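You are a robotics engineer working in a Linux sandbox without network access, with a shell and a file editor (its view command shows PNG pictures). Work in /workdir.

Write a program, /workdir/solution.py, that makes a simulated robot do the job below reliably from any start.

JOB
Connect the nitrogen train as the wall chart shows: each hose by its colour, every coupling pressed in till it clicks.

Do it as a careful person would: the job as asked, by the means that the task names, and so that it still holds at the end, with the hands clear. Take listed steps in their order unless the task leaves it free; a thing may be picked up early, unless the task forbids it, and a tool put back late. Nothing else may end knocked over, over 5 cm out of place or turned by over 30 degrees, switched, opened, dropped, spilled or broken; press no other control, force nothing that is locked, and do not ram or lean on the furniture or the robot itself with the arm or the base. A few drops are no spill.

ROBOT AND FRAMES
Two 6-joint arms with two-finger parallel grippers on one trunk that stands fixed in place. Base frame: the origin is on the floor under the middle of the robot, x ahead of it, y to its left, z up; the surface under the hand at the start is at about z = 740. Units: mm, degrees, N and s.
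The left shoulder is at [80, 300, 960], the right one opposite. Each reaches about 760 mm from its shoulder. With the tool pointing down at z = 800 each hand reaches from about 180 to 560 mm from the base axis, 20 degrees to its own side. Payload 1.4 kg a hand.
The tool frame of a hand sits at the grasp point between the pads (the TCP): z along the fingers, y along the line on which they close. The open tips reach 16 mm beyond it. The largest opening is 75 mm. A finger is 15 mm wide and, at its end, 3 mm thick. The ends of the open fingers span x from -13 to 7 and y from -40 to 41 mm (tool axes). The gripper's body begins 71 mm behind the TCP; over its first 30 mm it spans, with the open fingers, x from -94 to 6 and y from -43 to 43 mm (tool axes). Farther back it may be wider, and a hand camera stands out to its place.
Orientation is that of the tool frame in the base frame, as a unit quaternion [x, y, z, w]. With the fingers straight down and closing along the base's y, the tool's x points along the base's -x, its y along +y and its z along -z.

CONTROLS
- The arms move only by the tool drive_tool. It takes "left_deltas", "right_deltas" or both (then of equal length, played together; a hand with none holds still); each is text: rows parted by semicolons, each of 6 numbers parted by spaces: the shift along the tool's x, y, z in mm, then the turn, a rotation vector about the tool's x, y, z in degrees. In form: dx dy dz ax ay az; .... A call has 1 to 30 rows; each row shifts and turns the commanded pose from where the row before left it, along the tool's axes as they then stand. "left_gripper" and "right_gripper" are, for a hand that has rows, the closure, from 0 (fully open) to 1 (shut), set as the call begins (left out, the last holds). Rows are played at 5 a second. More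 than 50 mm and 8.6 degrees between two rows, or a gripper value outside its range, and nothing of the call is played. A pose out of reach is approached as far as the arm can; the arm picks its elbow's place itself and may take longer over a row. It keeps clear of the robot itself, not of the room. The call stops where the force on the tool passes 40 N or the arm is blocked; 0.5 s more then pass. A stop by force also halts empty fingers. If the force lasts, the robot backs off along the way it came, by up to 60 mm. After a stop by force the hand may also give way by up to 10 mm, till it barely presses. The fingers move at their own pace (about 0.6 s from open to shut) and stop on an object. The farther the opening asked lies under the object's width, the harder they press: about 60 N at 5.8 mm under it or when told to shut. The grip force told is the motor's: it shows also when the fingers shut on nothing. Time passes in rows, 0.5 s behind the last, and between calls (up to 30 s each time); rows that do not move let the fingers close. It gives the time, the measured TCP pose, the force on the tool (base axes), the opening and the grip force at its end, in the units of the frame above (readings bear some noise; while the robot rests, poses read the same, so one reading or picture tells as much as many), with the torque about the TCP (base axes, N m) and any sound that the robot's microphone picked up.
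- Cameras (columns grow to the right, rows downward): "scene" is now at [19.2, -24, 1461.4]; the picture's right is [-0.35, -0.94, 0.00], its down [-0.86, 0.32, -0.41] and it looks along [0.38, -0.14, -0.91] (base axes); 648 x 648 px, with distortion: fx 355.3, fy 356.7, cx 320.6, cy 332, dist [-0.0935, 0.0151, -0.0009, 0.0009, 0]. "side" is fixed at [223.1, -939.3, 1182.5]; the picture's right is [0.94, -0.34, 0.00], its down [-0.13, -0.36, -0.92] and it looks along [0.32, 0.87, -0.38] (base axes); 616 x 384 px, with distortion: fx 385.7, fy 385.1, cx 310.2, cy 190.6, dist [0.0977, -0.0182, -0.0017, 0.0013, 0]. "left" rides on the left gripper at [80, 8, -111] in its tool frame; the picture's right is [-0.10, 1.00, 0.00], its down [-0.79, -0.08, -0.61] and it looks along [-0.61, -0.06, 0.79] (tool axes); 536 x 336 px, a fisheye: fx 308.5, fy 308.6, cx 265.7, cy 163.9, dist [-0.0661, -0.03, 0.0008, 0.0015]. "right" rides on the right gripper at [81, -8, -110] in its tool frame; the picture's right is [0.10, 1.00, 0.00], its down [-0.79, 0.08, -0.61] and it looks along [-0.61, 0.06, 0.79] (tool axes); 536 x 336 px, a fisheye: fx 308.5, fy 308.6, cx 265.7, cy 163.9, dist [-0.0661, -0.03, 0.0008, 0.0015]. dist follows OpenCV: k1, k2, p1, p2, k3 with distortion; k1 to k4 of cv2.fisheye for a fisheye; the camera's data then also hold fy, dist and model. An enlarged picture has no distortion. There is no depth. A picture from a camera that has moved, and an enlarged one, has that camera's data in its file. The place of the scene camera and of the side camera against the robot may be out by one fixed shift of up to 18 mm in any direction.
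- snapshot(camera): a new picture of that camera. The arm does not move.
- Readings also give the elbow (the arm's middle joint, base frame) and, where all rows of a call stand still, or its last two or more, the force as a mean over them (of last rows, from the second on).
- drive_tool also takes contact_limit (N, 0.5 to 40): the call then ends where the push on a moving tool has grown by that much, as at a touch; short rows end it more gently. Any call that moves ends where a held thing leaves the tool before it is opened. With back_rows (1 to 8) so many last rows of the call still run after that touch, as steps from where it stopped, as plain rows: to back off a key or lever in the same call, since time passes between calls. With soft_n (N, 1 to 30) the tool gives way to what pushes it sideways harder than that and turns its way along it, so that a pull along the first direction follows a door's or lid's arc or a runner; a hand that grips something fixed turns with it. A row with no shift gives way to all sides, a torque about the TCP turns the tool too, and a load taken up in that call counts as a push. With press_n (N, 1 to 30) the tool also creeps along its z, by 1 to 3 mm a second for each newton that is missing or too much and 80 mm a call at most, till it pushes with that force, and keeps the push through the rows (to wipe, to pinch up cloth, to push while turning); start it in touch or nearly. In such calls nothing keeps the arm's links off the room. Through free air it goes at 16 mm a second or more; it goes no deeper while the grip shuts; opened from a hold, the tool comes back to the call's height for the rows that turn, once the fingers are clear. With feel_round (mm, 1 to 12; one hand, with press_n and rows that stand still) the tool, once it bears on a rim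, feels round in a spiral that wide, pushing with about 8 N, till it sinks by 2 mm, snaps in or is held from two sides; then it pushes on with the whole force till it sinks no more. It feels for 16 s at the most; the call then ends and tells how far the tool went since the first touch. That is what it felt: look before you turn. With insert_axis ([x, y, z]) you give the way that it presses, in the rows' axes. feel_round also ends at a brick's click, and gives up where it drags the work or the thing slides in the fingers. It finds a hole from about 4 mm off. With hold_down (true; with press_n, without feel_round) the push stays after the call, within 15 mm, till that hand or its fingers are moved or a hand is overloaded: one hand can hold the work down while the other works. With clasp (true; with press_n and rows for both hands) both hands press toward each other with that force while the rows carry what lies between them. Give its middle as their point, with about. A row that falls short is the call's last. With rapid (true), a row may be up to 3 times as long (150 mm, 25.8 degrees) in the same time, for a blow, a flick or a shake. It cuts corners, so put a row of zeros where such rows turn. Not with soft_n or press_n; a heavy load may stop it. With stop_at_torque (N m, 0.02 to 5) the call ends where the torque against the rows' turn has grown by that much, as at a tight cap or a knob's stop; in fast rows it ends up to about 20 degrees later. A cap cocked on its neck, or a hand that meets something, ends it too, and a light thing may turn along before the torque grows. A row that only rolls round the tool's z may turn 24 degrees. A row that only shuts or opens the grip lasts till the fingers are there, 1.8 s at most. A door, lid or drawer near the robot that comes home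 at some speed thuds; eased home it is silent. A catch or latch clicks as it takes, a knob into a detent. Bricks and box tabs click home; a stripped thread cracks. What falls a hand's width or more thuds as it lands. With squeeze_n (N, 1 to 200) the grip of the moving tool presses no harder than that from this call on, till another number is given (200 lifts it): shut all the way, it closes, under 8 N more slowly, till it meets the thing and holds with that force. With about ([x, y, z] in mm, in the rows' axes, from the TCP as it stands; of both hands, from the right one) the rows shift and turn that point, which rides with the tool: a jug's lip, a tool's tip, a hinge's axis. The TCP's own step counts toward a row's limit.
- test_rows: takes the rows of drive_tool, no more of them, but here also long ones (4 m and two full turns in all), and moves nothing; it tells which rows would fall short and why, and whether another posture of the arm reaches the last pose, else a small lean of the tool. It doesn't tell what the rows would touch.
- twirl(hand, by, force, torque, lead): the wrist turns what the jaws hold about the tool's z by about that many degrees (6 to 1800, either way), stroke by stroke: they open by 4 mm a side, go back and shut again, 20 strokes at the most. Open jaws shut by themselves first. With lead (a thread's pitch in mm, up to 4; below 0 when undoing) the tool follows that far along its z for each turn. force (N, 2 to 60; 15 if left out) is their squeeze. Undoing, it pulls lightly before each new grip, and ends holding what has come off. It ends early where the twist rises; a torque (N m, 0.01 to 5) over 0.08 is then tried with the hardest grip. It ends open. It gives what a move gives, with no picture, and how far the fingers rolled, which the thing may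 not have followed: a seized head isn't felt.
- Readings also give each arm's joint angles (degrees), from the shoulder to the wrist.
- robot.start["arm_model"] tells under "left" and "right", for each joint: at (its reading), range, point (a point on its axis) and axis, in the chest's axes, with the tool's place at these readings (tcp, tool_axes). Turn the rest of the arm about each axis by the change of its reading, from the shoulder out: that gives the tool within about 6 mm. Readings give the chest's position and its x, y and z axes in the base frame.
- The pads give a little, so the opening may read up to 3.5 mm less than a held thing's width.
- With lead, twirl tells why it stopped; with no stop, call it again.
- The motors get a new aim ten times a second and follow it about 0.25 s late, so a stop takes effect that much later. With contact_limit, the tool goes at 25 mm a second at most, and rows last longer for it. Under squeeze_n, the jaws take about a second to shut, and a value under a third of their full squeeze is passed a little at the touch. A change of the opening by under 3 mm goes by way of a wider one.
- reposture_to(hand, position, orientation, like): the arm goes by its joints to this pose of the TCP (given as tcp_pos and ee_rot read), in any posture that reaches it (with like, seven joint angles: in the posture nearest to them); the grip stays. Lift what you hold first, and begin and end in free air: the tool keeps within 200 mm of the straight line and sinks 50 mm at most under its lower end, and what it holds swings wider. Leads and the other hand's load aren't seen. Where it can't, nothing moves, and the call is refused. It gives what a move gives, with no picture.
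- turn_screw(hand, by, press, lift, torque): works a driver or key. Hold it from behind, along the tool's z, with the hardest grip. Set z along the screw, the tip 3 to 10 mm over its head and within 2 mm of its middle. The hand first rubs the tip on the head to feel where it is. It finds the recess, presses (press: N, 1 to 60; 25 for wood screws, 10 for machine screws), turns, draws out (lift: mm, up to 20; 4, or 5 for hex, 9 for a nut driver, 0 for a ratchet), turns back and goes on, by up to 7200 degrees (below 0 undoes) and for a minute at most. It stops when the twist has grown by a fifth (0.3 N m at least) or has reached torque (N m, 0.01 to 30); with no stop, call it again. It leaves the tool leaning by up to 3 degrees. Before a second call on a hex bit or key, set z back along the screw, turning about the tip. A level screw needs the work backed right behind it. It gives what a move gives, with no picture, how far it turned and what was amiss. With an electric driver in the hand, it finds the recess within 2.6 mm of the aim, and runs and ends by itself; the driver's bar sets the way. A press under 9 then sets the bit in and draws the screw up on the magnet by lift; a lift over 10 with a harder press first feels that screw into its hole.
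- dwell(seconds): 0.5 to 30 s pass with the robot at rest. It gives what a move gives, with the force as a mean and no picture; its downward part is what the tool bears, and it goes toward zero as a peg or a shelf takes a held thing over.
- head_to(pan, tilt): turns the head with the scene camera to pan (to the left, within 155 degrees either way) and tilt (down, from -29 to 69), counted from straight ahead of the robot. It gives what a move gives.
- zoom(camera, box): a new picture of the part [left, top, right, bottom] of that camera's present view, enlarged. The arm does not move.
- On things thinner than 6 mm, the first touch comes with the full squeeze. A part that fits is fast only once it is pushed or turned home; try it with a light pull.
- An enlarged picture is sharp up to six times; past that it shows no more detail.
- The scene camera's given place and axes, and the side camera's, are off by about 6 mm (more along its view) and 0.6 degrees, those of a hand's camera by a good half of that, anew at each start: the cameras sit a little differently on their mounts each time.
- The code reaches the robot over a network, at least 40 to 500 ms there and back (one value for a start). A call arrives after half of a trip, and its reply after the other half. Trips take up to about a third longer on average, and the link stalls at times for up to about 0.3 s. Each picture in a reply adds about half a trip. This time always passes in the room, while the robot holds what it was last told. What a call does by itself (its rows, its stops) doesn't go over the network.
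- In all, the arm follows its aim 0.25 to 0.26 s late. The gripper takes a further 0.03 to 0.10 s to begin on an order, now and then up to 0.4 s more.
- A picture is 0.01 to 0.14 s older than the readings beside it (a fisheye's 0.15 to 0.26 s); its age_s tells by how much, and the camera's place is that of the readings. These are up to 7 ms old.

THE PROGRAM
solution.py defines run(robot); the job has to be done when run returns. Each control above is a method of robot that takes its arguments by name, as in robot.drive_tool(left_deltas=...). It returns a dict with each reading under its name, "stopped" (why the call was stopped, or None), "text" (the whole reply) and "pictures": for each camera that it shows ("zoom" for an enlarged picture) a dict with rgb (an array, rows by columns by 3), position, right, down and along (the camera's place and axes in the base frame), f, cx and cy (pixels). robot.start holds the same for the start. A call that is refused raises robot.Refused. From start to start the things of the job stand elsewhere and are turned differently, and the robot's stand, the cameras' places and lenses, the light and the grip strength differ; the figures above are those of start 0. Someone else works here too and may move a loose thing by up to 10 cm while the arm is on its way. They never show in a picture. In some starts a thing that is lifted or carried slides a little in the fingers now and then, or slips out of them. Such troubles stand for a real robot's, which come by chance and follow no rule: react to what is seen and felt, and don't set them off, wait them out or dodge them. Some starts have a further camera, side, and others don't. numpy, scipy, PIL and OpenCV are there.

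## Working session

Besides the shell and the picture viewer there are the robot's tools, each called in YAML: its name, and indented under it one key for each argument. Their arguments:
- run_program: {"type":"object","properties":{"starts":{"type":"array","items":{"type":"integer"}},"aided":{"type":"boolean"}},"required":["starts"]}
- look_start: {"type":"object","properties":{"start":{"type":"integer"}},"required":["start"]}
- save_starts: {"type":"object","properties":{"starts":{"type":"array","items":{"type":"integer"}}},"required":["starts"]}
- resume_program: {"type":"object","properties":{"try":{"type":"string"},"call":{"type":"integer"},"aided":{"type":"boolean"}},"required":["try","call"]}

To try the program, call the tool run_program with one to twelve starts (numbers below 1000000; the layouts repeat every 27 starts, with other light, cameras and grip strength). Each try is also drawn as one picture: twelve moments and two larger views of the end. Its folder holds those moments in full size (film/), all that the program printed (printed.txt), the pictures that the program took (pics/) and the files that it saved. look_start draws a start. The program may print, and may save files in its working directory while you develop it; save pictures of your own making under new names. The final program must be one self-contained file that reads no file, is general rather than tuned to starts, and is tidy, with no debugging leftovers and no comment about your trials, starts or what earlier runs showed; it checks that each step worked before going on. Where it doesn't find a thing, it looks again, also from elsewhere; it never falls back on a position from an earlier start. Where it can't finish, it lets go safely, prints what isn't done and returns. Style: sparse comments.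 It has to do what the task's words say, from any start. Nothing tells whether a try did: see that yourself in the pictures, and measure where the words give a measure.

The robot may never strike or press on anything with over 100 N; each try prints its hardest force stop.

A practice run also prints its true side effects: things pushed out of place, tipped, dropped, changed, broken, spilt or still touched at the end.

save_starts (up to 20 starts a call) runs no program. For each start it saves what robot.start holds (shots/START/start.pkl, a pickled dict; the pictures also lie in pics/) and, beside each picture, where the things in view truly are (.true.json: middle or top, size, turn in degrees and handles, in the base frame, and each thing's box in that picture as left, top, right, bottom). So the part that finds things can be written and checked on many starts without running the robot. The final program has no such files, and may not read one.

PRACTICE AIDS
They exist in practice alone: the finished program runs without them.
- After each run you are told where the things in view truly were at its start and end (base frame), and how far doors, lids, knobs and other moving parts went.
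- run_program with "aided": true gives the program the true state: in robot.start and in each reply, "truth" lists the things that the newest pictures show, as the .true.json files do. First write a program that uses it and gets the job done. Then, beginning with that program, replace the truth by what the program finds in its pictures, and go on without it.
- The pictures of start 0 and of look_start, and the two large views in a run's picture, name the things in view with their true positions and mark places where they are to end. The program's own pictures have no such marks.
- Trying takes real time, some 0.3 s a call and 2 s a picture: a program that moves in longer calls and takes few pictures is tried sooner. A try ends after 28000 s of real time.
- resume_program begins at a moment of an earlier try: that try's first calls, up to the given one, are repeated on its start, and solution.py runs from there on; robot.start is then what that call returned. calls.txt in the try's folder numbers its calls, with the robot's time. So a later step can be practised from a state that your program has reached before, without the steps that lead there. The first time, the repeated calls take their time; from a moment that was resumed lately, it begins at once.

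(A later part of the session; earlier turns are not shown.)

View /workdir/v/s.png

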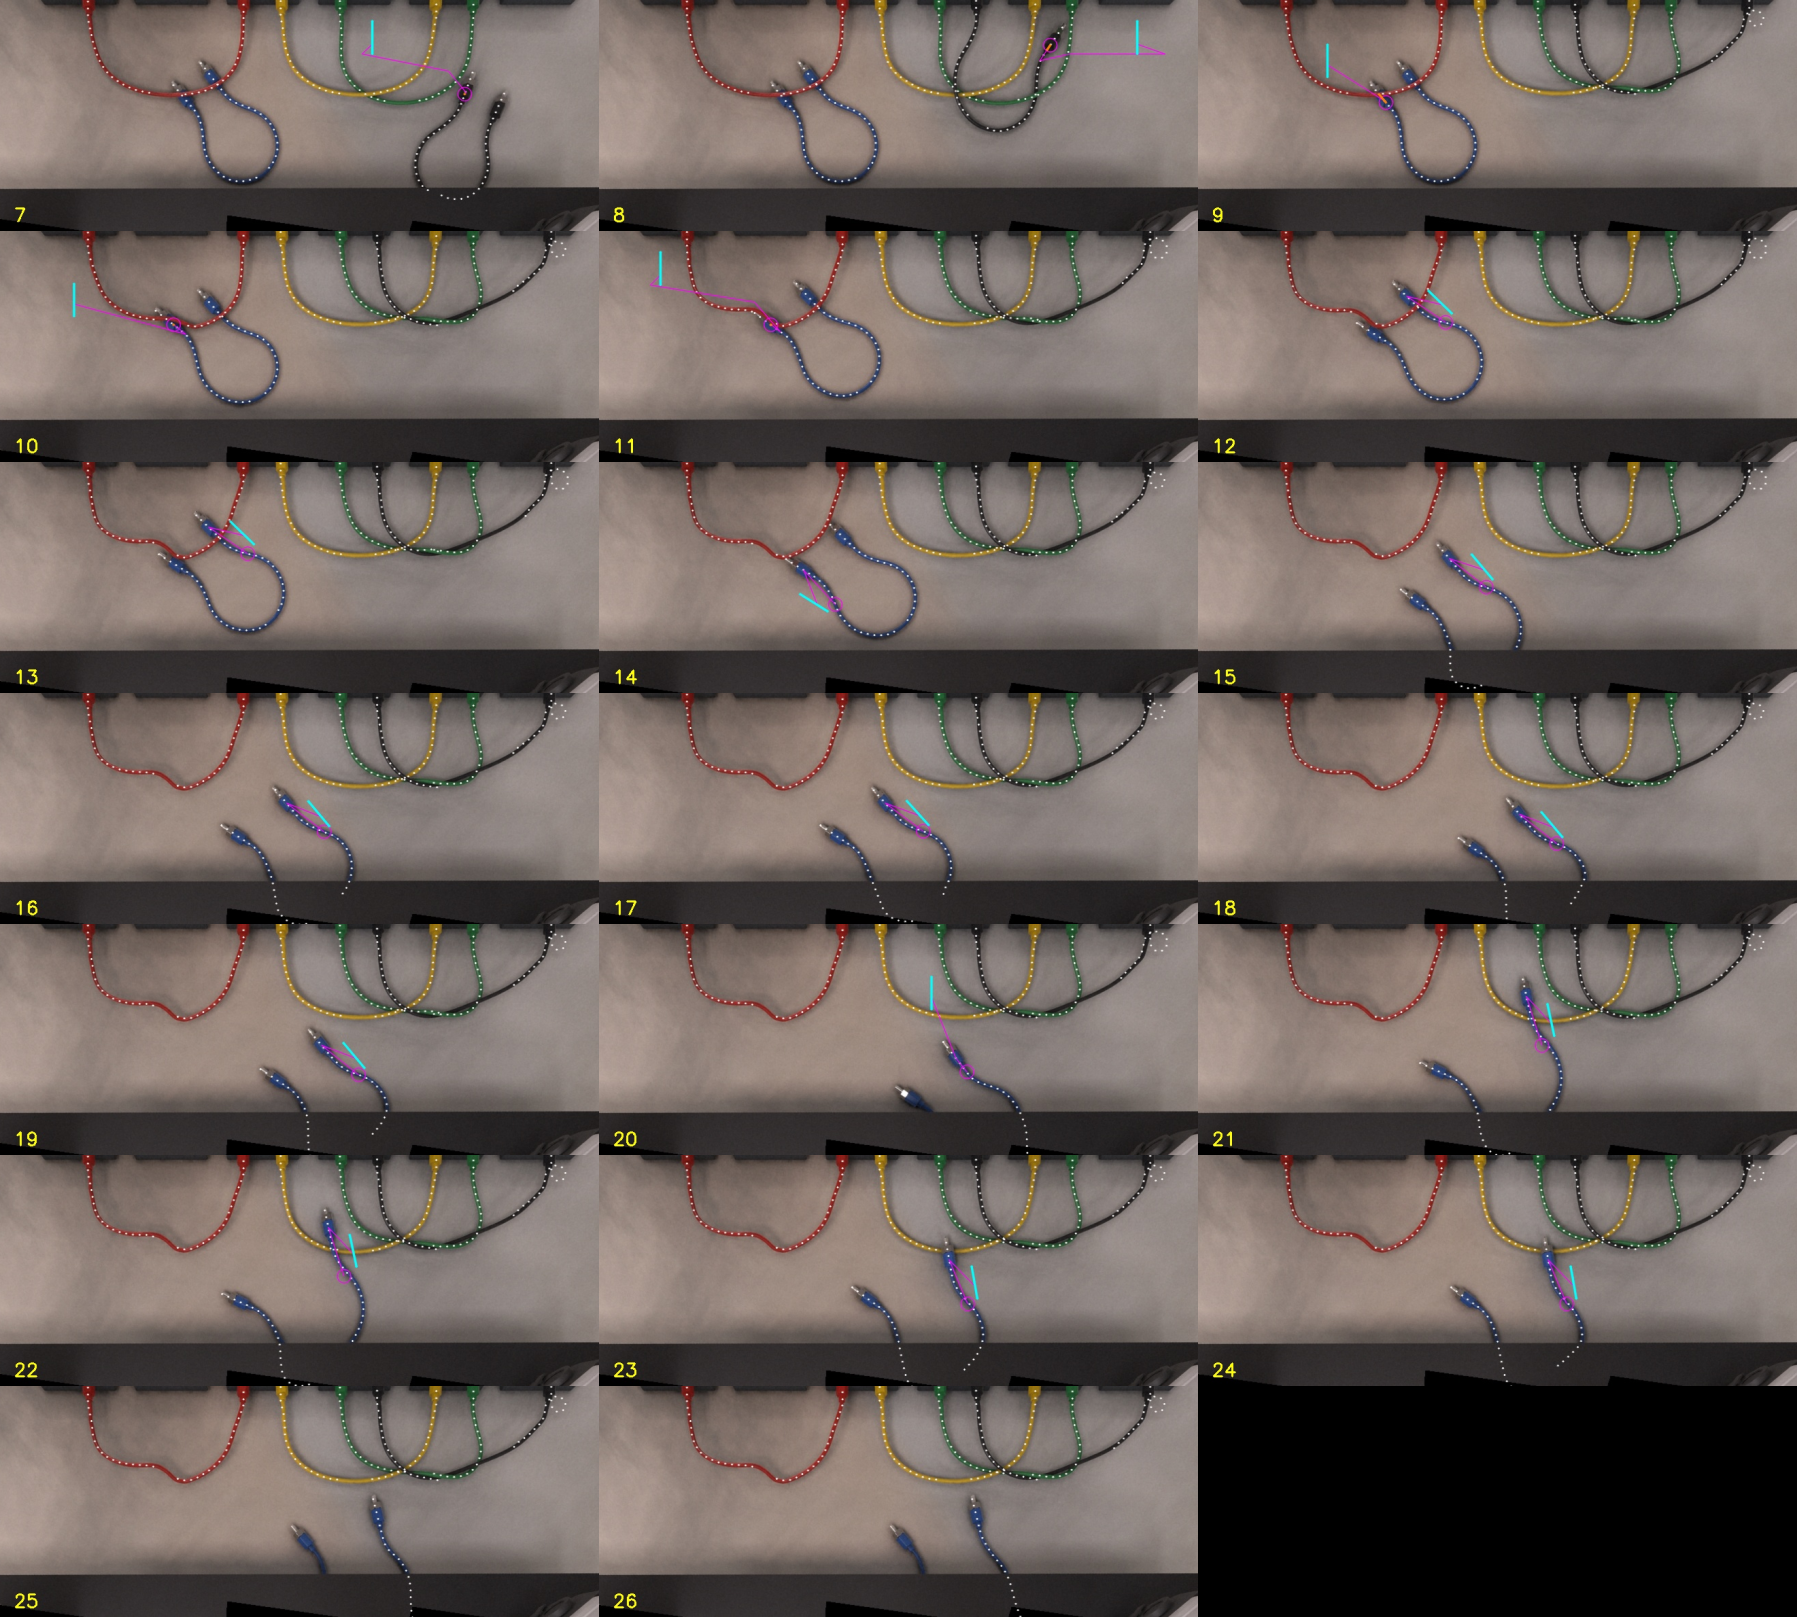

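```bash
cd /workdir; wc -l src/*.py; cat src/e_hand.py
```

```text
  141 src/a_geom.py
   88 src/b_row.py
  172 src/c_bench.py
   58 src/c_chart.py
  156 src/c_hose.py
  261 src/d_arm.py
  108 src/e_hand.py
  167 src/f_grasp.py
  248 src/g_plan.py
   79 src/g_plug.py
  269 src/h_job.py
 1747 total


def fingertip(views, guess, side):
    """The pixel of a dark finger's tip, from the views that show it against a light ground, or None."""
    u, v = corner = np.round(guess).astype(int) - 22
    crops = np.array([view.rgb[v:v + 48, u:u + 45].max(2) for view in views], np.float32)
    weights = np.maximum(np.percentile(crops[:, 8:32], 40, (1, 2)) / np.percentile(crops[:, -4:], 8, (1, 2)) - 1.3, 0)
    if np.count_nonzero(weights) < 2:
        return None
    area = cv2.resize(np.average(crops, 0, np.minimum(weights, 0.5)), None, fx=4, fy=4, interpolation=cv2.INTER_CUBIC)
    row, column = np.mgrid[-16:40, -36:37]
    wedge = np.float32((row < 0) | (side * column < -10 - 0.1 * row) | (side * column > 4 + 0.75 * row))
    match = cv2.matchTemplate(area, cv2.GaussianBlur(wedge, (0, 0), 2), cv2.TM_CCOEFF_NORMED)
    i, j = np.unravel_index(match.argmax(), match.shape)
    return corner + (np.array([j + 36, i + 18]) - 1.5) / 4 if match[i, j] > 0.85 else None


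class Hand(Arm):
    """An arm that calibrates itself on the port rings and the fingertips that its camera sees."""

    def __init__(self, link, side):
        super().__init__(link, side)
        self.row, self.sightings, self.tips, self.finds = None, [], None, []

    def camera(self):
        return self.tool() @ self.mount()

    def snapshot(self):
        view = self.link.snapshot(self.side)
        view.T = self.camera()
        return view

    def zoom(self, point, half):
        """An enlarged picture round a point."""
        view = self.link.zoom(self.side, self.whole, self.whole.project(point, self.camera()), half)
        view.T = self.camera()
        return view

    def rings(self, view, band, least):
        y = apply(inv(self.row.T), view.T[:3, 3])[1]
        return ring_peaks([view], self.row.face(y + 300, PORT_Z + band, 600, 2 * band), least)[0]

    def match(self, spots, reach):
        """Pairs ring sightings with ports, allowing for a common shift along the row."""
        shifts = (spots[:, None] - self.row.ports) @ self.row.left
        best = (0.0, [], [])
        for i, j in np.argwhere(np.abs(shifts) < reach):
            room = 4 + 0.002 * reach * np.abs((spots - spots[i]) @ self.row.left)
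            which, ports = np.nonzero(np.abs(shifts - shifts[i, j]) < room[:, None])
            best = max(best, (len(which) - 0.9 * abs(shifts[i, j]) / reach, which, ports), key=lambda b: b[0])
        return best[1:]

    def refit(self):
        q, ports, pixels = (np.concatenate(part) for part in zip(*self.sightings))

        def misfit(errors):
            mount = self.mount(errors)
            T = self.modelled(q, errors) @ mount
            rings = self.whole.pixels(np.einsum("nij,ni->nj", T[:, :3, :3], ports - T[:, :3, 3])) - pixels
            tips = self.whole.project(self.tips[0], mount) - self.tips[1]
            rings = rings / (1 + (rings ** 2).sum(1, keepdims=True) / 2) ** 0.25
            return np.r_[rings.ravel(), 5 * tips.ravel(), errors / SPREAD]

        fit = least_squares(misfit, self.errors, x_scale=SPREAD)
        self.errors = fit.x
        return np.median(np.abs(fit.fun[:2 * len(q)]))

    def note(self, q, view, spots, reach):
        which, ports = self.match(spots, reach)
        if len(which):
            self.sightings.append((np.tile(q, (len(which), 1)), self.row.ports[ports], view.project(spots[which])))
        return len(which)

    def calibrate(self, shots):
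        """Fits the arm's errors to snapshots, given as (joint readings, view), taken with open fingers."""
        y = self.reading("gripper_width") / 2 + 1.6
        tips = np.array([[7, y, 16], [7, -y, 16]])
        views = [view for _, view in shots]
        pixels = [fingertip(views, self.whole.project(tip, self.given_mount), np.sign(tip[1])) for tip in tips]
        if pixels[0] is None or pixels[1] is None:
            return False
        self.tips, self.errors = (tips, np.array(pixels)), np.zeros(len(SPREAD))
        for band, reach, least, fewest in ((80, 60, 0.72, 3), (35, 20, 0.8, 1)):
            self.sightings = []
            for q, view in shots:
                view.T = self.modelled(q, self.errors) @ self.mount()
                spots = self.rings(view, band, least)
                if len(spots) >= fewest:
                    self.note(q, view, spots, reach)
            if len(self.sightings) < 3:
                return False
            misfit = self.refit()
        return misfit < 1.0 and len(self.sightings) >= 4

    def locate(self):
        """Corrects the tool's pose here by the rings in view."""
        self.local = np.zeros(6)
        view = self.snapshot()
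        spots = self.rings(view, 25, 0.82)
        if self.note(self.joints(), view, spots[np.abs(spots[:, 2] - PORT_Z) < 7], 7):
            self.refit()
            _, ports, pixels = self.sightings[-1]
            T, mount = self.tool(), self.mount()
            self.local = least_squares(
                lambda d: np.r_[(view.project(ports, nudged(T, d) @ mount) - pixels).ravel() / 0.5,
                                d / [1, 1, 1, 0.2, 0.2, 0.2]], self.local, loss="soft_l1").x
            view.T = self.camera()
        return view
```

```bash
cd /workdir; cat src/g_plan.py src/h_job.py
```

```text
class Planner(Layout):
    """Chooses the next move so that the hoses stay untangled and their loose ends within reach."""

    def __init__(self, bench, hoses, wanted, hands, tried):
        super().__init__(bench, hoses, wanted)
        self.hands, self.tried = hands, tried
        self.open = [colour for colour, hose in hoses.items() if hose.loose]
        self.over = {(a, b): [i for i, _ in hoses[a].crossings(hoses[b])] for a, b in permutations(hoses, 2)}

    def pairs(self, colour):
        """The loose ends of a hose, each with its port."""
        return list(zip(self.hoses[colour].loose, (port for port in self.wanted[colour] if port not in self.taken)))

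    def way(self, end, port):
        return np.array([flat(end.place), self.bench.apparent(self.row.before(port, 30)[:3, 3])])

    def crosses(self, end, way, hose):
        """How often an end that takes a way passes over a hose, or in front of its tips."""
        line = hose.line
        if end in hose.ends:
            line = line[hose.from_end(end) > 120]
        tips = [flat(other.place) + flat(self.row.inward) * np.array([30, 200]) for other in hose.loose if other is not end]
        return sum(len(meetings(way, part)) for part in [line, *tips])

    def hooked(self, end, port):
        """Whether this end will be carried over a hose that it runs under."""
        return any(self.over[colour, end.colour] and self.crosses(end, self.way(end, port), hose)
                   for colour, hose in self.hoses.items() if colour != end.colour)

    def room(self, end, port):
        """How far a port lies to this end's own side of its partner; with too little room the hose gets twisted."""
        hose = self.hoses[end.colour]
        return hose.side(end) * (self.row.y[port] - self.row.along(hose.partner(end).place))

    def dragged(self, end, port):
        """About where the partner of this end will lie once this one is plugged in."""
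        room = self.room(end, port)
        aside = -self.hoses[end.colour].side(end) * np.clip(room + 20, 80, 150)
        return flat(self.row.before(port, 60 if room > 150 else 40, aside=aside)[:3, 3])

    def arch(self, colour):
        """The line of a hose once it is plugged in."""
        if colour in self.hoses and not self.hoses[colour].loose:
            return flat(self.hoses[colour].points)
        a, b = self.row.y[list(self.wanted[colour])]
        angles = np.linspace(0, np.pi, 80)
        across, out = np.sign(np.cos(angles)) * np.abs(np.cos(angles)) ** 0.83, np.abs(np.sin(angles)) ** 0.83
        x, y = -37 - max(40, 219 - 0.51 * abs(a - b)) * out, (a + b + (a - b) * across) / 2
        return flat(apply(self.row.T, lifted(np.r_[a * 1j - 10, x + 1j * y, b * 1j - 10], 0)))

    def overhang(self, colour, places):
        """How much a hose, once plugged in, will hinder grasps at these places."""
        arch = self.arch(colour)
        free = np.minimum(np.abs(arch - arch[0]), np.abs(arch - arch[-1])) - 27
        return (np.maximum(32 - np.abs(places[:, None] - arch), 0) * stiffness(free + 15)).max(1)

    def crowding(self, end, port, earlier):
        """The cost of dragging the partner of this end in among the legs and arches of earlier hoses."""
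        ports = np.array([self.wanted[colour] for colour in earlier], int).reshape(-1, 2)
        legs = self.hoses[end.colour].side(end) * (self.row.y[port] - self.row.y[ports]) - 115
        return 20 * np.sum(np.abs(legs) < 45) + 45 * (np.sum(legs.prod(1) < 0) > 1)

    def hindrance(self, colour, earlier):
        """The cost of plugging a hose after the earlier ones and before the rest."""
        pairs, cost, hooks = self.pairs(colour), 0, Counter()
        for other in earlier:
            first, last = self.wanted[other]
            within = inside(self.arch(other), [flat(end.place) for end, _ in pairs], self.row.inward) > -10
            leaving = [port for (_, port), inner in zip(pairs, within) if inner and not first < port < last]
            hooks.update(leaving)
            cost += (15 if within.all() and len(leaving) == 1 else 60) * bool(leaving)
        starts = []
        for end, port in pairs:
            places = np.array([flat(end.place), self.dragged(end, port)])[:len(pairs)]
            starts.append((40 * hooks[port] + self.crowding(end, port, earlier)) * (len(pairs) - 1)
                          + min(30, max(0, 40 - self.room(end, port)))
                          + sum(np.minimum(self.overhang(other, places), 60).sum() for other in earlier))
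        for other in set(self.open) - earlier - {colour}:
            if self.over[other, colour]:
                cost += 15 + 80 * any(self.crosses(end, self.way(end, port), self.hoses[other]) for end, port in pairs)
        return cost + min(starts)

    def ranking(self):
        """For each open hose, the cost of the best order that begins with it."""
        @cache
        def rest(done):
            return {colour: self.hindrance(colour, done) + min(rest(done | {colour}).values(), default=0)
                    for colour in self.open if colour not in done}

        return rest(frozenset(self.hoses) - set(self.open))

    def for_plugging(self, end, port):
        hands = [hand for hand in self.hands if self.serves(hand, port)]
        stations = (SLEEVE, -6.0, 1.0) if end.score else ()
        return next(((grasp, port) for grasp in self.grasps(end, hands, stations, (TILT,), (0, 18, -18), self.tried)), None)

    def for_pressing(self, end):
        hands = [hand for hand in self.hands if self.serves(hand, end.port)]
        hands.sort(key=lambda hand: -hand.sign * end.place[1])
        return Grasp(hands[0], end, SLEEVE, end.T @ shift(SLEEVE)) if hands else None

    def for_shifting(self, end, port, beside=None, loop=None):
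        """A grasp, and a place from where the end is easier to plug in, or one inside the loop of another hose."""
        stations = ((SLEEVE, NUT) if end.score else ()) + (-26, -45)
        spots = self.spots(end, port, beside, loop)
        for grasp in islice(self.grasps(end, self.hands, stations, (TILT, 30, 15, 0), (0, 20, -20, 180), self.tried), 12):
            for T in spots:
                if self.reaches(grasp.hand, T @ inv(grasp.held()), grasp.opening):
                    return grasp, T
        return None

    def for_drawing(self, end):
        """A grasp far back on the hose, and a goal that draws the end out of a tight place along its hose."""
        hose = self.hoses[end.colour]
        anchor = apply(hose.partner(end).T, [-COLLAR, 0, 0])
        for grasp in islice(self.grasps(end, self.hands, (-70, -100, -135, -170), (TILT, 30, 15, 0), (0, 180), self.tried), 12):
            frame = grasp.frame @ shift(-55)
            T = frame @ inv(grasp.frame) @ end.T
            if (np.linalg.norm(frame[:3, 3] - anchor) < HOSE_LENGTH + grasp.station - 25
                    and self.reaches(grasp.hand, T @ inv(grasp.held()), grasp.opening)):
                return grasp, T
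        return None

    def spots(self, end, port, beside, loop):
        """Places to lay an end at, the best first. They keep to its own side of its partner and of the port beside."""
        hose = self.hoses[end.colour]
        partner = hose.partner(end).place
        turns = (0, 20, -20) if loop is None else (0, 20, -20, 40, -40)
        frames = np.array([[*apply(self.row.T, [-ahead, self.row.along(end.place) + y, 0])[:2], self.row.yaw + turn]
                           for ahead in range(55, 200, 12) for y in range(-168, 170, 12) for turn in turns])
        places, image = flat(frames), self.obstacles(end)
        way, y = np.abs(places - flat(end.place)), self.row.along(lifted(places, 0))
        cost = (self.clutter(image, frames - [3, 0, 0], TILT, 44) + 0.3 * np.abs(frames[:, 2] - self.row.yaw) + 0.25 * way
                + 0.5 * self.bench.sample(image, frames, patch((-40, TIP), (-8, 8), 2)).mean(1) * 1100
                + 0.08 * np.abs(places - flat(self.row.ports[port])) + 50 * (way < 25)
                + np.maximum(0, np.abs(places - flat(partner)) - 230)
                + 1.5 * np.maximum(0, 40 - hose.side(end) * (y - self.row.along(partner))))
        if beside is not None:
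            cost += 3 * np.maximum(0, 55 - hose.side(end) * (y - self.row.y[beside]))
        if loop is None:
            cost += 2 * np.maximum(0, 370 - frames[:, 0])
            cost += sum(self.overhang(colour, places) * (0.3 if colour in self.open else 1)
                        for colour in self.hoses if colour != end.colour)
        else:
            along = np.exp(1j * np.radians(frames[:, 2]))
            depth = np.min([inside(loop.line, places + s * along, self.row.inward) for s in (-35, 0, TIP)], 0)
            cost += 8 * np.maximum(0, 14 - depth) + 1000 * (depth < 0)
        order = np.argsort(cost)[:200]
        for i in order:
            way = np.array([flat(end.place), places[i]])
            cost[i] += 60 * sum(self.crosses(end, way, other) for other in self.hoses.values()
                                if other is not loop and not (other is hose and hose.upper_end() is end))
        hands = [hand for hand in self.hands if self.serves(hand, port)]
        spots = (level([*frames[i, :2], AXIS_Z], frames[i, 2]) for i in order[np.argsort(cost[order])] if cost[i] < 1000)
        return list(islice((T for T in spots if loop or any(self.reaches(hand, T @ shift(SLEEVE) @ holding(TILT), 32)
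                                                            for hand in hands)), 25))

    def links(self):
        """The ends that are to be laid into another hose's loop, to free two hoses that are hooked into each other."""
        for a, b in permutations(self.hoses, 2):
            upper, lower = self.hoses[a], self.hoses[b]
            over, under = self.over[a, b], [i for _, i in lower.crossings(upper)]
            if len(over) == len(under) == 1 and len(upper.loose) == len(lower.loose) == 2:
                for end, port in self.pairs(a):
                    lengths = upper.from_end(end)
                    way = np.array([flat(end.place), lower.line[len(lower.line) // 4:-len(lower.line) // 4].mean()])
                    if lengths[over[0]] < lengths[under[0]] and not self.crosses(end, way, upper):
                        yield lengths[over[0]], end, port, lower

    def threading(self, grasp, port):
        """Poses that lead a coupling nose first past its port, so that its hose runs through without hooking."""
        end = grasp.coupling
        if not (self.hooked(end, port) or grasp.sweep is not None):
            return []
        hose = self.hoses[end.colour]
        y, goal = self.row.along(end.place), self.row.y[port]
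        slack = 285 - self.room(end, port) if len(hose.loose) == 1 else 15
        sign = np.sign(goal - y)
        if abs(goal - y) < 45:
            return []
        for beyond, turn in ((60, 62), (40, 62), (40, 50), (20, 50), (0, 40), (0, 25)):
            far = goal + sign * np.clip(slack, 0, beyond)
            poses = [level(apply(self.row.T, [-ahead, aside, CARRY_Z]), self.row.yaw + sign * turn)
                     for ahead, aside in ((np.clip(self.row.ahead(end.place), 75, 100), y + 25 * sign), (75, far))]
            if all(self.clearance(T @ inv(grasp.held()), 15) > 4 and grasp.hand.solve(T @ inv(grasp.held()), margin=4) is not None
                   for T in poses):
                return poses
        return []

    def lift(self, grasp, z):
        """The poses by which a coupling comes out from under hanging hoses and up to a height."""
        poses = [grasp.tool(grasp.retreat, 4) @ grasp.held()]
        back = max(0, 65 - self.row.ahead(poses[0][:3, 3])) if z > PORT_Z else 0
        return poses + [nudged(poses[0], np.r_[(z - poses[0][2, 3]) * UP - back * self.row.inward, 0, 0, 0])]

    def route_to_port(self, grasp, port):
        return [*self.lift(grasp, CARRY_Z), *self.threading(grasp, port),
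                self.row.before(port, 30, CARRY_Z - PORT_Z), self.row.before(port, 26, -6)]

    def route_to_spot(self, grasp, spot):
        way = np.linspace(flat(grasp.frame[:3, 3]), flat((spot @ inv(grasp.coupling.T) @ grasp.frame)[:3, 3]), 12)[:, None]
        hanging = np.concatenate([hose.points[mask & (hose.points[:, 2] >= 755)]
                                  for hose, mask in self.apart_from(grasp.coupling, grasp.station)])
        z = CARRY_Z if np.any(np.abs(way - flat(hanging)) < 35) else AXIS_Z + 24
        return [*self.lift(grasp, z), raised(spot, z - AXIS_Z), raised(spot, 2)]

    def options(self, colour):
        """The cost of each way to go on with a hose, and the function that works it out."""
        hose, pairs = self.hoses[colour], self.pairs(colour)
        upper = hose.upper_end()
        for (end, port), other in zip(pairs, pairs[::-1]):
            cost, room = 0, self.room(end, port)
            if len(pairs) == 2:
                place = np.array([self.dragged(end, port)])
                cost = (80 * (upper not in (None, end)) + 70 * self.hooked(end, port) + 0.3 * np.clip(55 - room, 0, 200)
                        + 0.04 * abs(self.row.along(end.place) - self.row.y[port])
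                        + sum(min(self.overhang(done, place)[0], 40) for done in self.hoses if done not in self.open))
            yield cost + 120 * (room < 25), partial(self.for_plugging, end, port)
            if room < 25 and upper is None:
                yield cost + 25, partial(self.for_shifting, *other, beside=port)
            else:
                yield cost + 35, partial(self.for_shifting, end, port)
            yield cost + 70, partial(self.for_drawing, end)

    def best_move(self, colour):
        best, least = None, np.inf
        for cost, plan in sorted(self.options(colour), key=lambda option: option[0]):
            if cost - 5 < least and (move := plan()) and cost + move[0].cost < least:
                best, least = move, cost + move[0].cost
        return least, best

    def next_move(self, setbacks, dearest):
        """A grasp up to a cost and its goal, which is a port or a place on the bench; or None."""
        self.dearest = dearest
        for _, end, port, loop in sorted(self.links(), key=lambda link: link[0]):
            if setbacks[end.colour] < 1.5 and (move := self.for_shifting(end, port, loop=loop)):
                return move
        ranks = {colour: rank + 25 * setbacks[colour] + 100 * len(self.hoses[colour].loose)
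                 for colour, rank in self.ranking().items()}
        best, least = None, np.inf
        for colour in sorted(ranks, key=ranks.get):
            if ranks[colour] < least:
                cost, move = self.best_move(colour)
                if (total := ranks[colour] + 0.6 * max(0, cost - 50)) < least:
                    best, least = move, total
        return best


MOST_STEPS = 80
MISHAPS = (Trouble, ValueError, IndexError, cv2.error)  # An odd picture can also upset the numerics.


class Job:
    def __init__(self, robot):
        self.link = Link(robot)
        self.hands = [Hand(self.link, side) for side in ("left", "right")]
        self.row, self.whole, self.wanted = None, None, {}
        self.clicked, self.pressed, self.setbacks = set(), Counter(), Counter()
        self.tried, self.doubted = [], []

    def park(self, hand):
        if np.abs(hand.aim - hand.rest).max() > 3:
            self.travel(hand, hand.rest)
        hand.anchor()

    def travel(self, hand, goal, **options):
        """Takes an empty hand through free air, by way of a drawn-in posture where the direct way is tight."""
        def room(q):
            points = apply(hand.tool(q), outline(40))
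            return min(np.min(self.row.ahead(points[points[:, 2] < 960]), initial=99), points[:, 2].min() - PORT_Z)

        start = hand.joints()
        hand.local = np.zeros(6)
        waypoints = [goal]
        if self.row is not None:
            least = min(room(start), room(goal), 30) - 2
            drawn_in = [np.r_[q[0], hand.rest[1:]] for q in (start, goal)]
            ways = [[goal], [drawn_in[1], goal], [drawn_in[0], goal], [*drawn_in, goal]]
            rooms = [min(room(q) for a, b in zip([start, *way], way) for q in np.linspace(a, b, 12)) for way in ways]
            waypoints = ways[int(np.argmax(np.minimum(rooms, least)))]
        path = [q for a, b in zip([start, *waypoints], waypoints) for q in hand.between(a, b, 38, 6.5)]
        hand.follow(path, 48, **options)

    def scene(self, points, half):
        """Enlarged scene pictures round the points, each about half millimetres to either side."""
        views = []
        for point in points:
            pixels = half * self.whole.f[0] / apply(inv(self.whole.T), point)[2]
            views.append(self.link.zoom("scene", self.whole, self.whole.project(point), pixels))
            views[-1].T[2, 3] += self.row.eye_lift if self.row else 0
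        return views

    def read_room(self):
        """Finds the ports and reads the chart, with the head turned elsewhere if need be."""
        for pan, tilt in ((-8, 58), (-8, 52), (-20, 60), (4, 60)):
            self.link("head_to", pan=pan, tilt=tilt)
            self.whole, self.row = self.link.snapshot("scene"), None
            try:
                faces = self.scene([np.array([480.0, y, PORT_Z]) for y in (330, -60, -450)], 230)
                self.row = Row(faces)
                for view in faces:
                    view.T[2, 3] += self.row.eye_lift
                wall = self.scene([apply(self.row.T, [WALL, self.row.y.mean(), 1030])], 380)
                self.wanted = read_chart(wall, faces, self.row)
                return
            except MISHAPS as trouble:
                print(f"{trouble}; looking again")
        raise Trouble("the ports and the chart could not be read")

    def calibrate(self, hand):
        outer = self.row.ports[0 if hand.sign > 0 else -1, 1]
        hand.row, shots = self.row, []
        for extra in (0, 1, 2):
            for share, ahead, z, yaw, tilt in ((0.95, 185, 870, 10, 0), (0.85, 125, 860, 0, 30), (0.65, 95, 825, 30, 44),
                                               (0.1, 95, 830, 0, 46), (0.25, 130, 850, -35, 35), (0.4, 180, 860, -10, 3),
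                                               (0.7, 175, 840, -15, 0), (0.6, 90, 825, -30, 44)):
                place = [self.row.T[0, 3] - ahead - 8 * extra, share * outer + hand.sign * 22 * extra, z + 10 * extra]
                q = hand.solve(pose(attitude(hand.sign * yaw, tilt), place))
                if q is not None:
                    self.travel(hand, q, **{f"{hand.side}_gripper": 0})
                    shots.append((hand.joints(), hand.snapshot()))
            if hand.calibrate(shots):
                return self.park(hand)
        raise Trouble(f"the {hand.side} hand's camera could not be calibrated")

    def close_looks(self):
        """The bench as the hands' cameras show it from above."""
        benches = []
        for hand in self.hands:
            for share in (0.25, 0.75):
                y = self.row.y.mean() + hand.sign * share * np.ptp(self.row.y) / 2
                if (q := hand.solve(pose(attitude(0, 0), apply(self.row.T, [-190, y, 985])))) is not None:
                    self.travel(hand, q, **{f"{hand.side}_gripper": 0})
                    benches.append(Bench([hand.snapshot()], self.row))
            self.park(hand)
        return benches

    def survey(self):
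        """Looks at the bench and the ports with both hands out of the way, and from close by for a missing hose."""
        for hand in self.hands:
            self.park(hand)
        span = np.linspace(self.row.y[0] - 40, self.row.y[-1] + 40, 3)
        bench = Bench(self.scene([apply(self.row.T, [-120, y, AXIS_Z]) for y in span], 215), self.row)
        hoses, taken, close_looks = {}, set(), cache(self.close_looks)
        for colour, ports in self.wanted.items():
            seated = [end for port in ports
                      if (end := bench.in_port(port, colour)).score > (0.5 if port in self.clicked else 0.7)]
            taken.update(end.port for end in seated)
            if hose := Tracer(bench, colour).hose(seated) or max(
                    filter(None, (Tracer(other, colour).hose(seated) for other in close_looks())),
                    key=lambda hose: hose.score, default=None):
                hoses[colour] = hose
        for hose, (T, seen) in product(hoses.values(), self.doubted):
            for end in hose.loose:
                if not end.checked and end.colour == seen.colour and np.abs(gap(T, end.T)).max() < 5:
                    end.checked = True
                    hose.correct(end, seen.T if seen.score > 0.8 else end.T)
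        self.clicked &= taken
        return Planner(bench, hoses, self.wanted, self.hands, self.tried)

    def confirm(self, grasp):
        """Checks with the hand's camera that a coupling lies as surveyed. If not, the next survey takes up the finding."""
        end = grasp.coupling
        if end.port is None and end.score and not end.checked:
            seen = end.seen_in(grasp.hand.zoom(end.place, 70), self.whole.T[:3, 3])
            if seen.score < 0.5 or np.any(np.abs(gap(np.eye(4), inv(end.T) @ seen.T)[[0, 1, 2, 5]]) > [7, 4, 5, 10]):
                self.doubted.append((end.T, seen))
                return False
        self.doubted.clear()
        return True

    def pick(self, grasp):
        """Takes hold of a coupling or its hose. Returns False if the bench needs another look first."""
        hand, T = grasp.hand, grasp.tool()
        opening = grasp.opening if grasp.sweep is None else 1.5
        back = max(0, 55 - self.row.ahead(T[:3, 3])) * self.row.inward
        if (above := hand.solve(nudged(T, np.r_[55 * UP - back, 0, 0, 0]), margin=0)) is None:
            raise Trouble(f"the {hand.side} arm can't reach the {grasp.coupling.colour} coupling")
        self.park(next(other for other in self.hands if other is not hand))
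        self.travel(hand, above, **{f"{hand.side}_gripper": 1 - grasp.opening / 75})
        hand.locate()
        if not self.confirm(grasp):
            return False
        if grasp.sweep is not None:
            hand.move(grasp.tool(grasp.sweep, 52), step=15, **{f"{hand.side}_gripper": 1 - opening / 75})
            hand.move(grasp.tool(grasp.sweep, 17), raised(T, 17), step=7)
            hand.grip(grasp.opening)
        hand.move(raised(T, 14), step=15)
        if hand.settle(raised(T, 13), [2.5, 2, 3], APEX)[2] > 12:
            raise Trouble(f"the {hand.side} hand met something on its way down")
        hand.move(raised(T, 0.7), step=5)
        if np.any(np.abs(hand.settle(T, [2.5, 2.5, 1.2], APEX, tries=5)) > ([9, 6, 9] if grasp.on_hose() else [6, 6, 3.5])):
            raise Trouble(f"the fingers did not get down beside the {grasp.coupling.colour} coupling")
        width = hand.grip(0, squeeze_n=20 if grasp.on_hose() else 200)
        if not (2 < width < 11 if grasp.on_hose() else 11 < width < 18.5):
            raise Trouble(f"the fingers missed the {grasp.coupling.colour} coupling")
        return True

    def carry(self, grasp, poses):
        held = inv(grasp.held())
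        grasp.hand.haul([T @ held for T in poses], min(6 + 3 * self.setbacks[grasp.coupling.colour], 12))

    def plug(self, grasp, port, route, last):
        held = grasp.held()
        if last:
            # The hose of a second end comes down from its port and lifts the coupling's rear.
            held = held @ pose(rot([0, 3, 0]), [0, 0, 1.0])
        self.carry(grasp, route)
        if not Insertion(grasp.hand, held, port).seek():
            grasp.hand.move(*(T @ inv(grasp.held()) for T in route[::-1]), raised(grasp.tool(), 3), step=17)
            raise Trouble(f"the {grasp.coupling.colour} coupling did not click")
        self.clicked.add(port)

    def press_in(self, grasp):
        """Presses home a coupling that sticks in its port."""
        port = grasp.coupling.port
        insertion = Insertion(grasp.hand, grasp.held(), port)
        insertion.offset = insertion.off_axis()
        self.link.sounds.clear()
        insertion.press_home(3, PUSHES[:1] if port in self.clicked else PUSHES)
        if self.link.heard("snap", "click"):
            self.clicked.add(port)

    def release(self, hand, opening):
        with suppress(Trouble):
            hand.aim_here()
        with suppress(Trouble):
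            hand.grip(opening)
        with suppress(Trouble):
            T = hand.tool()
            hand.move(nudged(T, np.r_[max(0, PORT_Z + 65 - T[2, 3]) * UP - 12 * self.row.inward, 0, 0, 0]), step=15)

    def presses(self, end):
        """How often a coupling in a port is to be pressed. All get a last press, since a tug can draw one back."""
        if end.port not in self.clicked:
            return 4
        return 0 if self.undone() else 3 if self.row.depth(end.T) < 9.3 else 1

    def step(self, planner):
        """Presses couplings home or makes one move. Returns False if there is nothing to do."""
        seated = sorted((end for hose in planner.hoses.values() for end in hose.ends if end.port is not None),
                        key=lambda end: end.port)
        if grasps := [grasp for end in seated
                      if self.pressed[end.port] < self.presses(end) and (grasp := planner.for_pressing(end))]:
            for grasp in grasps:
                self.pressed[grasp.coupling.port] += 1
                self.perform(grasp, self.press_in)
            return True
        if not (move := planner.next_move(self.setbacks, 150) or planner.next_move(self.setbacks, 400)):
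            return False
        grasp, goal = move
        if np.ndim(goal):
            return self.perform(grasp, self.lay, planner.route_to_spot(grasp, goal))
        last = len(planner.hoses[grasp.coupling.colour].loose) == 1
        return self.perform(grasp, self.plug, goal, planner.route_to_port(grasp, goal), last)

    def lay(self, grasp, route):
        self.carry(grasp, route)
        self.setbacks[grasp.coupling.colour] += 0.5

    def perform(self, grasp, action, *arguments):
        try:
            if not self.pick(grasp):
                return True
            action(grasp, *arguments)
        except Trouble as trouble:
            print(f"{trouble}; trying again")
            self.setbacks[grasp.coupling.colour] += 1
            self.tried.append(grasp)
        self.release(grasp.hand, grasp.opening)
        return True

    def work(self):
        for hand in self.hands:
            self.park(hand)
        self.read_room()
        for hand in self.hands:
            self.calibrate(hand)
        idle = 0
        for _ in range(MOST_STEPS):
            try:
                planner = self.survey()
                idle = 0 if self.step(planner) else idle + 1
                if idle > 2 or idle and not self.undone():
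                    return
            except MISHAPS as trouble:
                print(f"{trouble}; drawing back")
                self.draw_back()
        self.survey()

    def draw_back(self):
        """Opens the hands and parks them."""
        for hand in self.hands:
            if self.row is not None and hand.tool()[2, 3] < PORT_Z + 50:
                self.release(hand, 30)
            with suppress(Trouble):
                self.park(hand)

    def undone(self):
        return [colour for colour, ports in self.wanted.items() if not self.clicked.issuperset(ports)]


def run(robot):
    job = Job(robot)
    try:
        job.work()
    except MISHAPS as trouble:
        print(trouble)
    job.draw_back()
    if not job.wanted:
        print("Not done: no hose is connected.")
    elif job.undone():
        print("Not done: these hoses are not fully connected:", ", ".join(job.undone()))
    else:
        print("Done: every coupling has clicked into the port that the chart names.")
```

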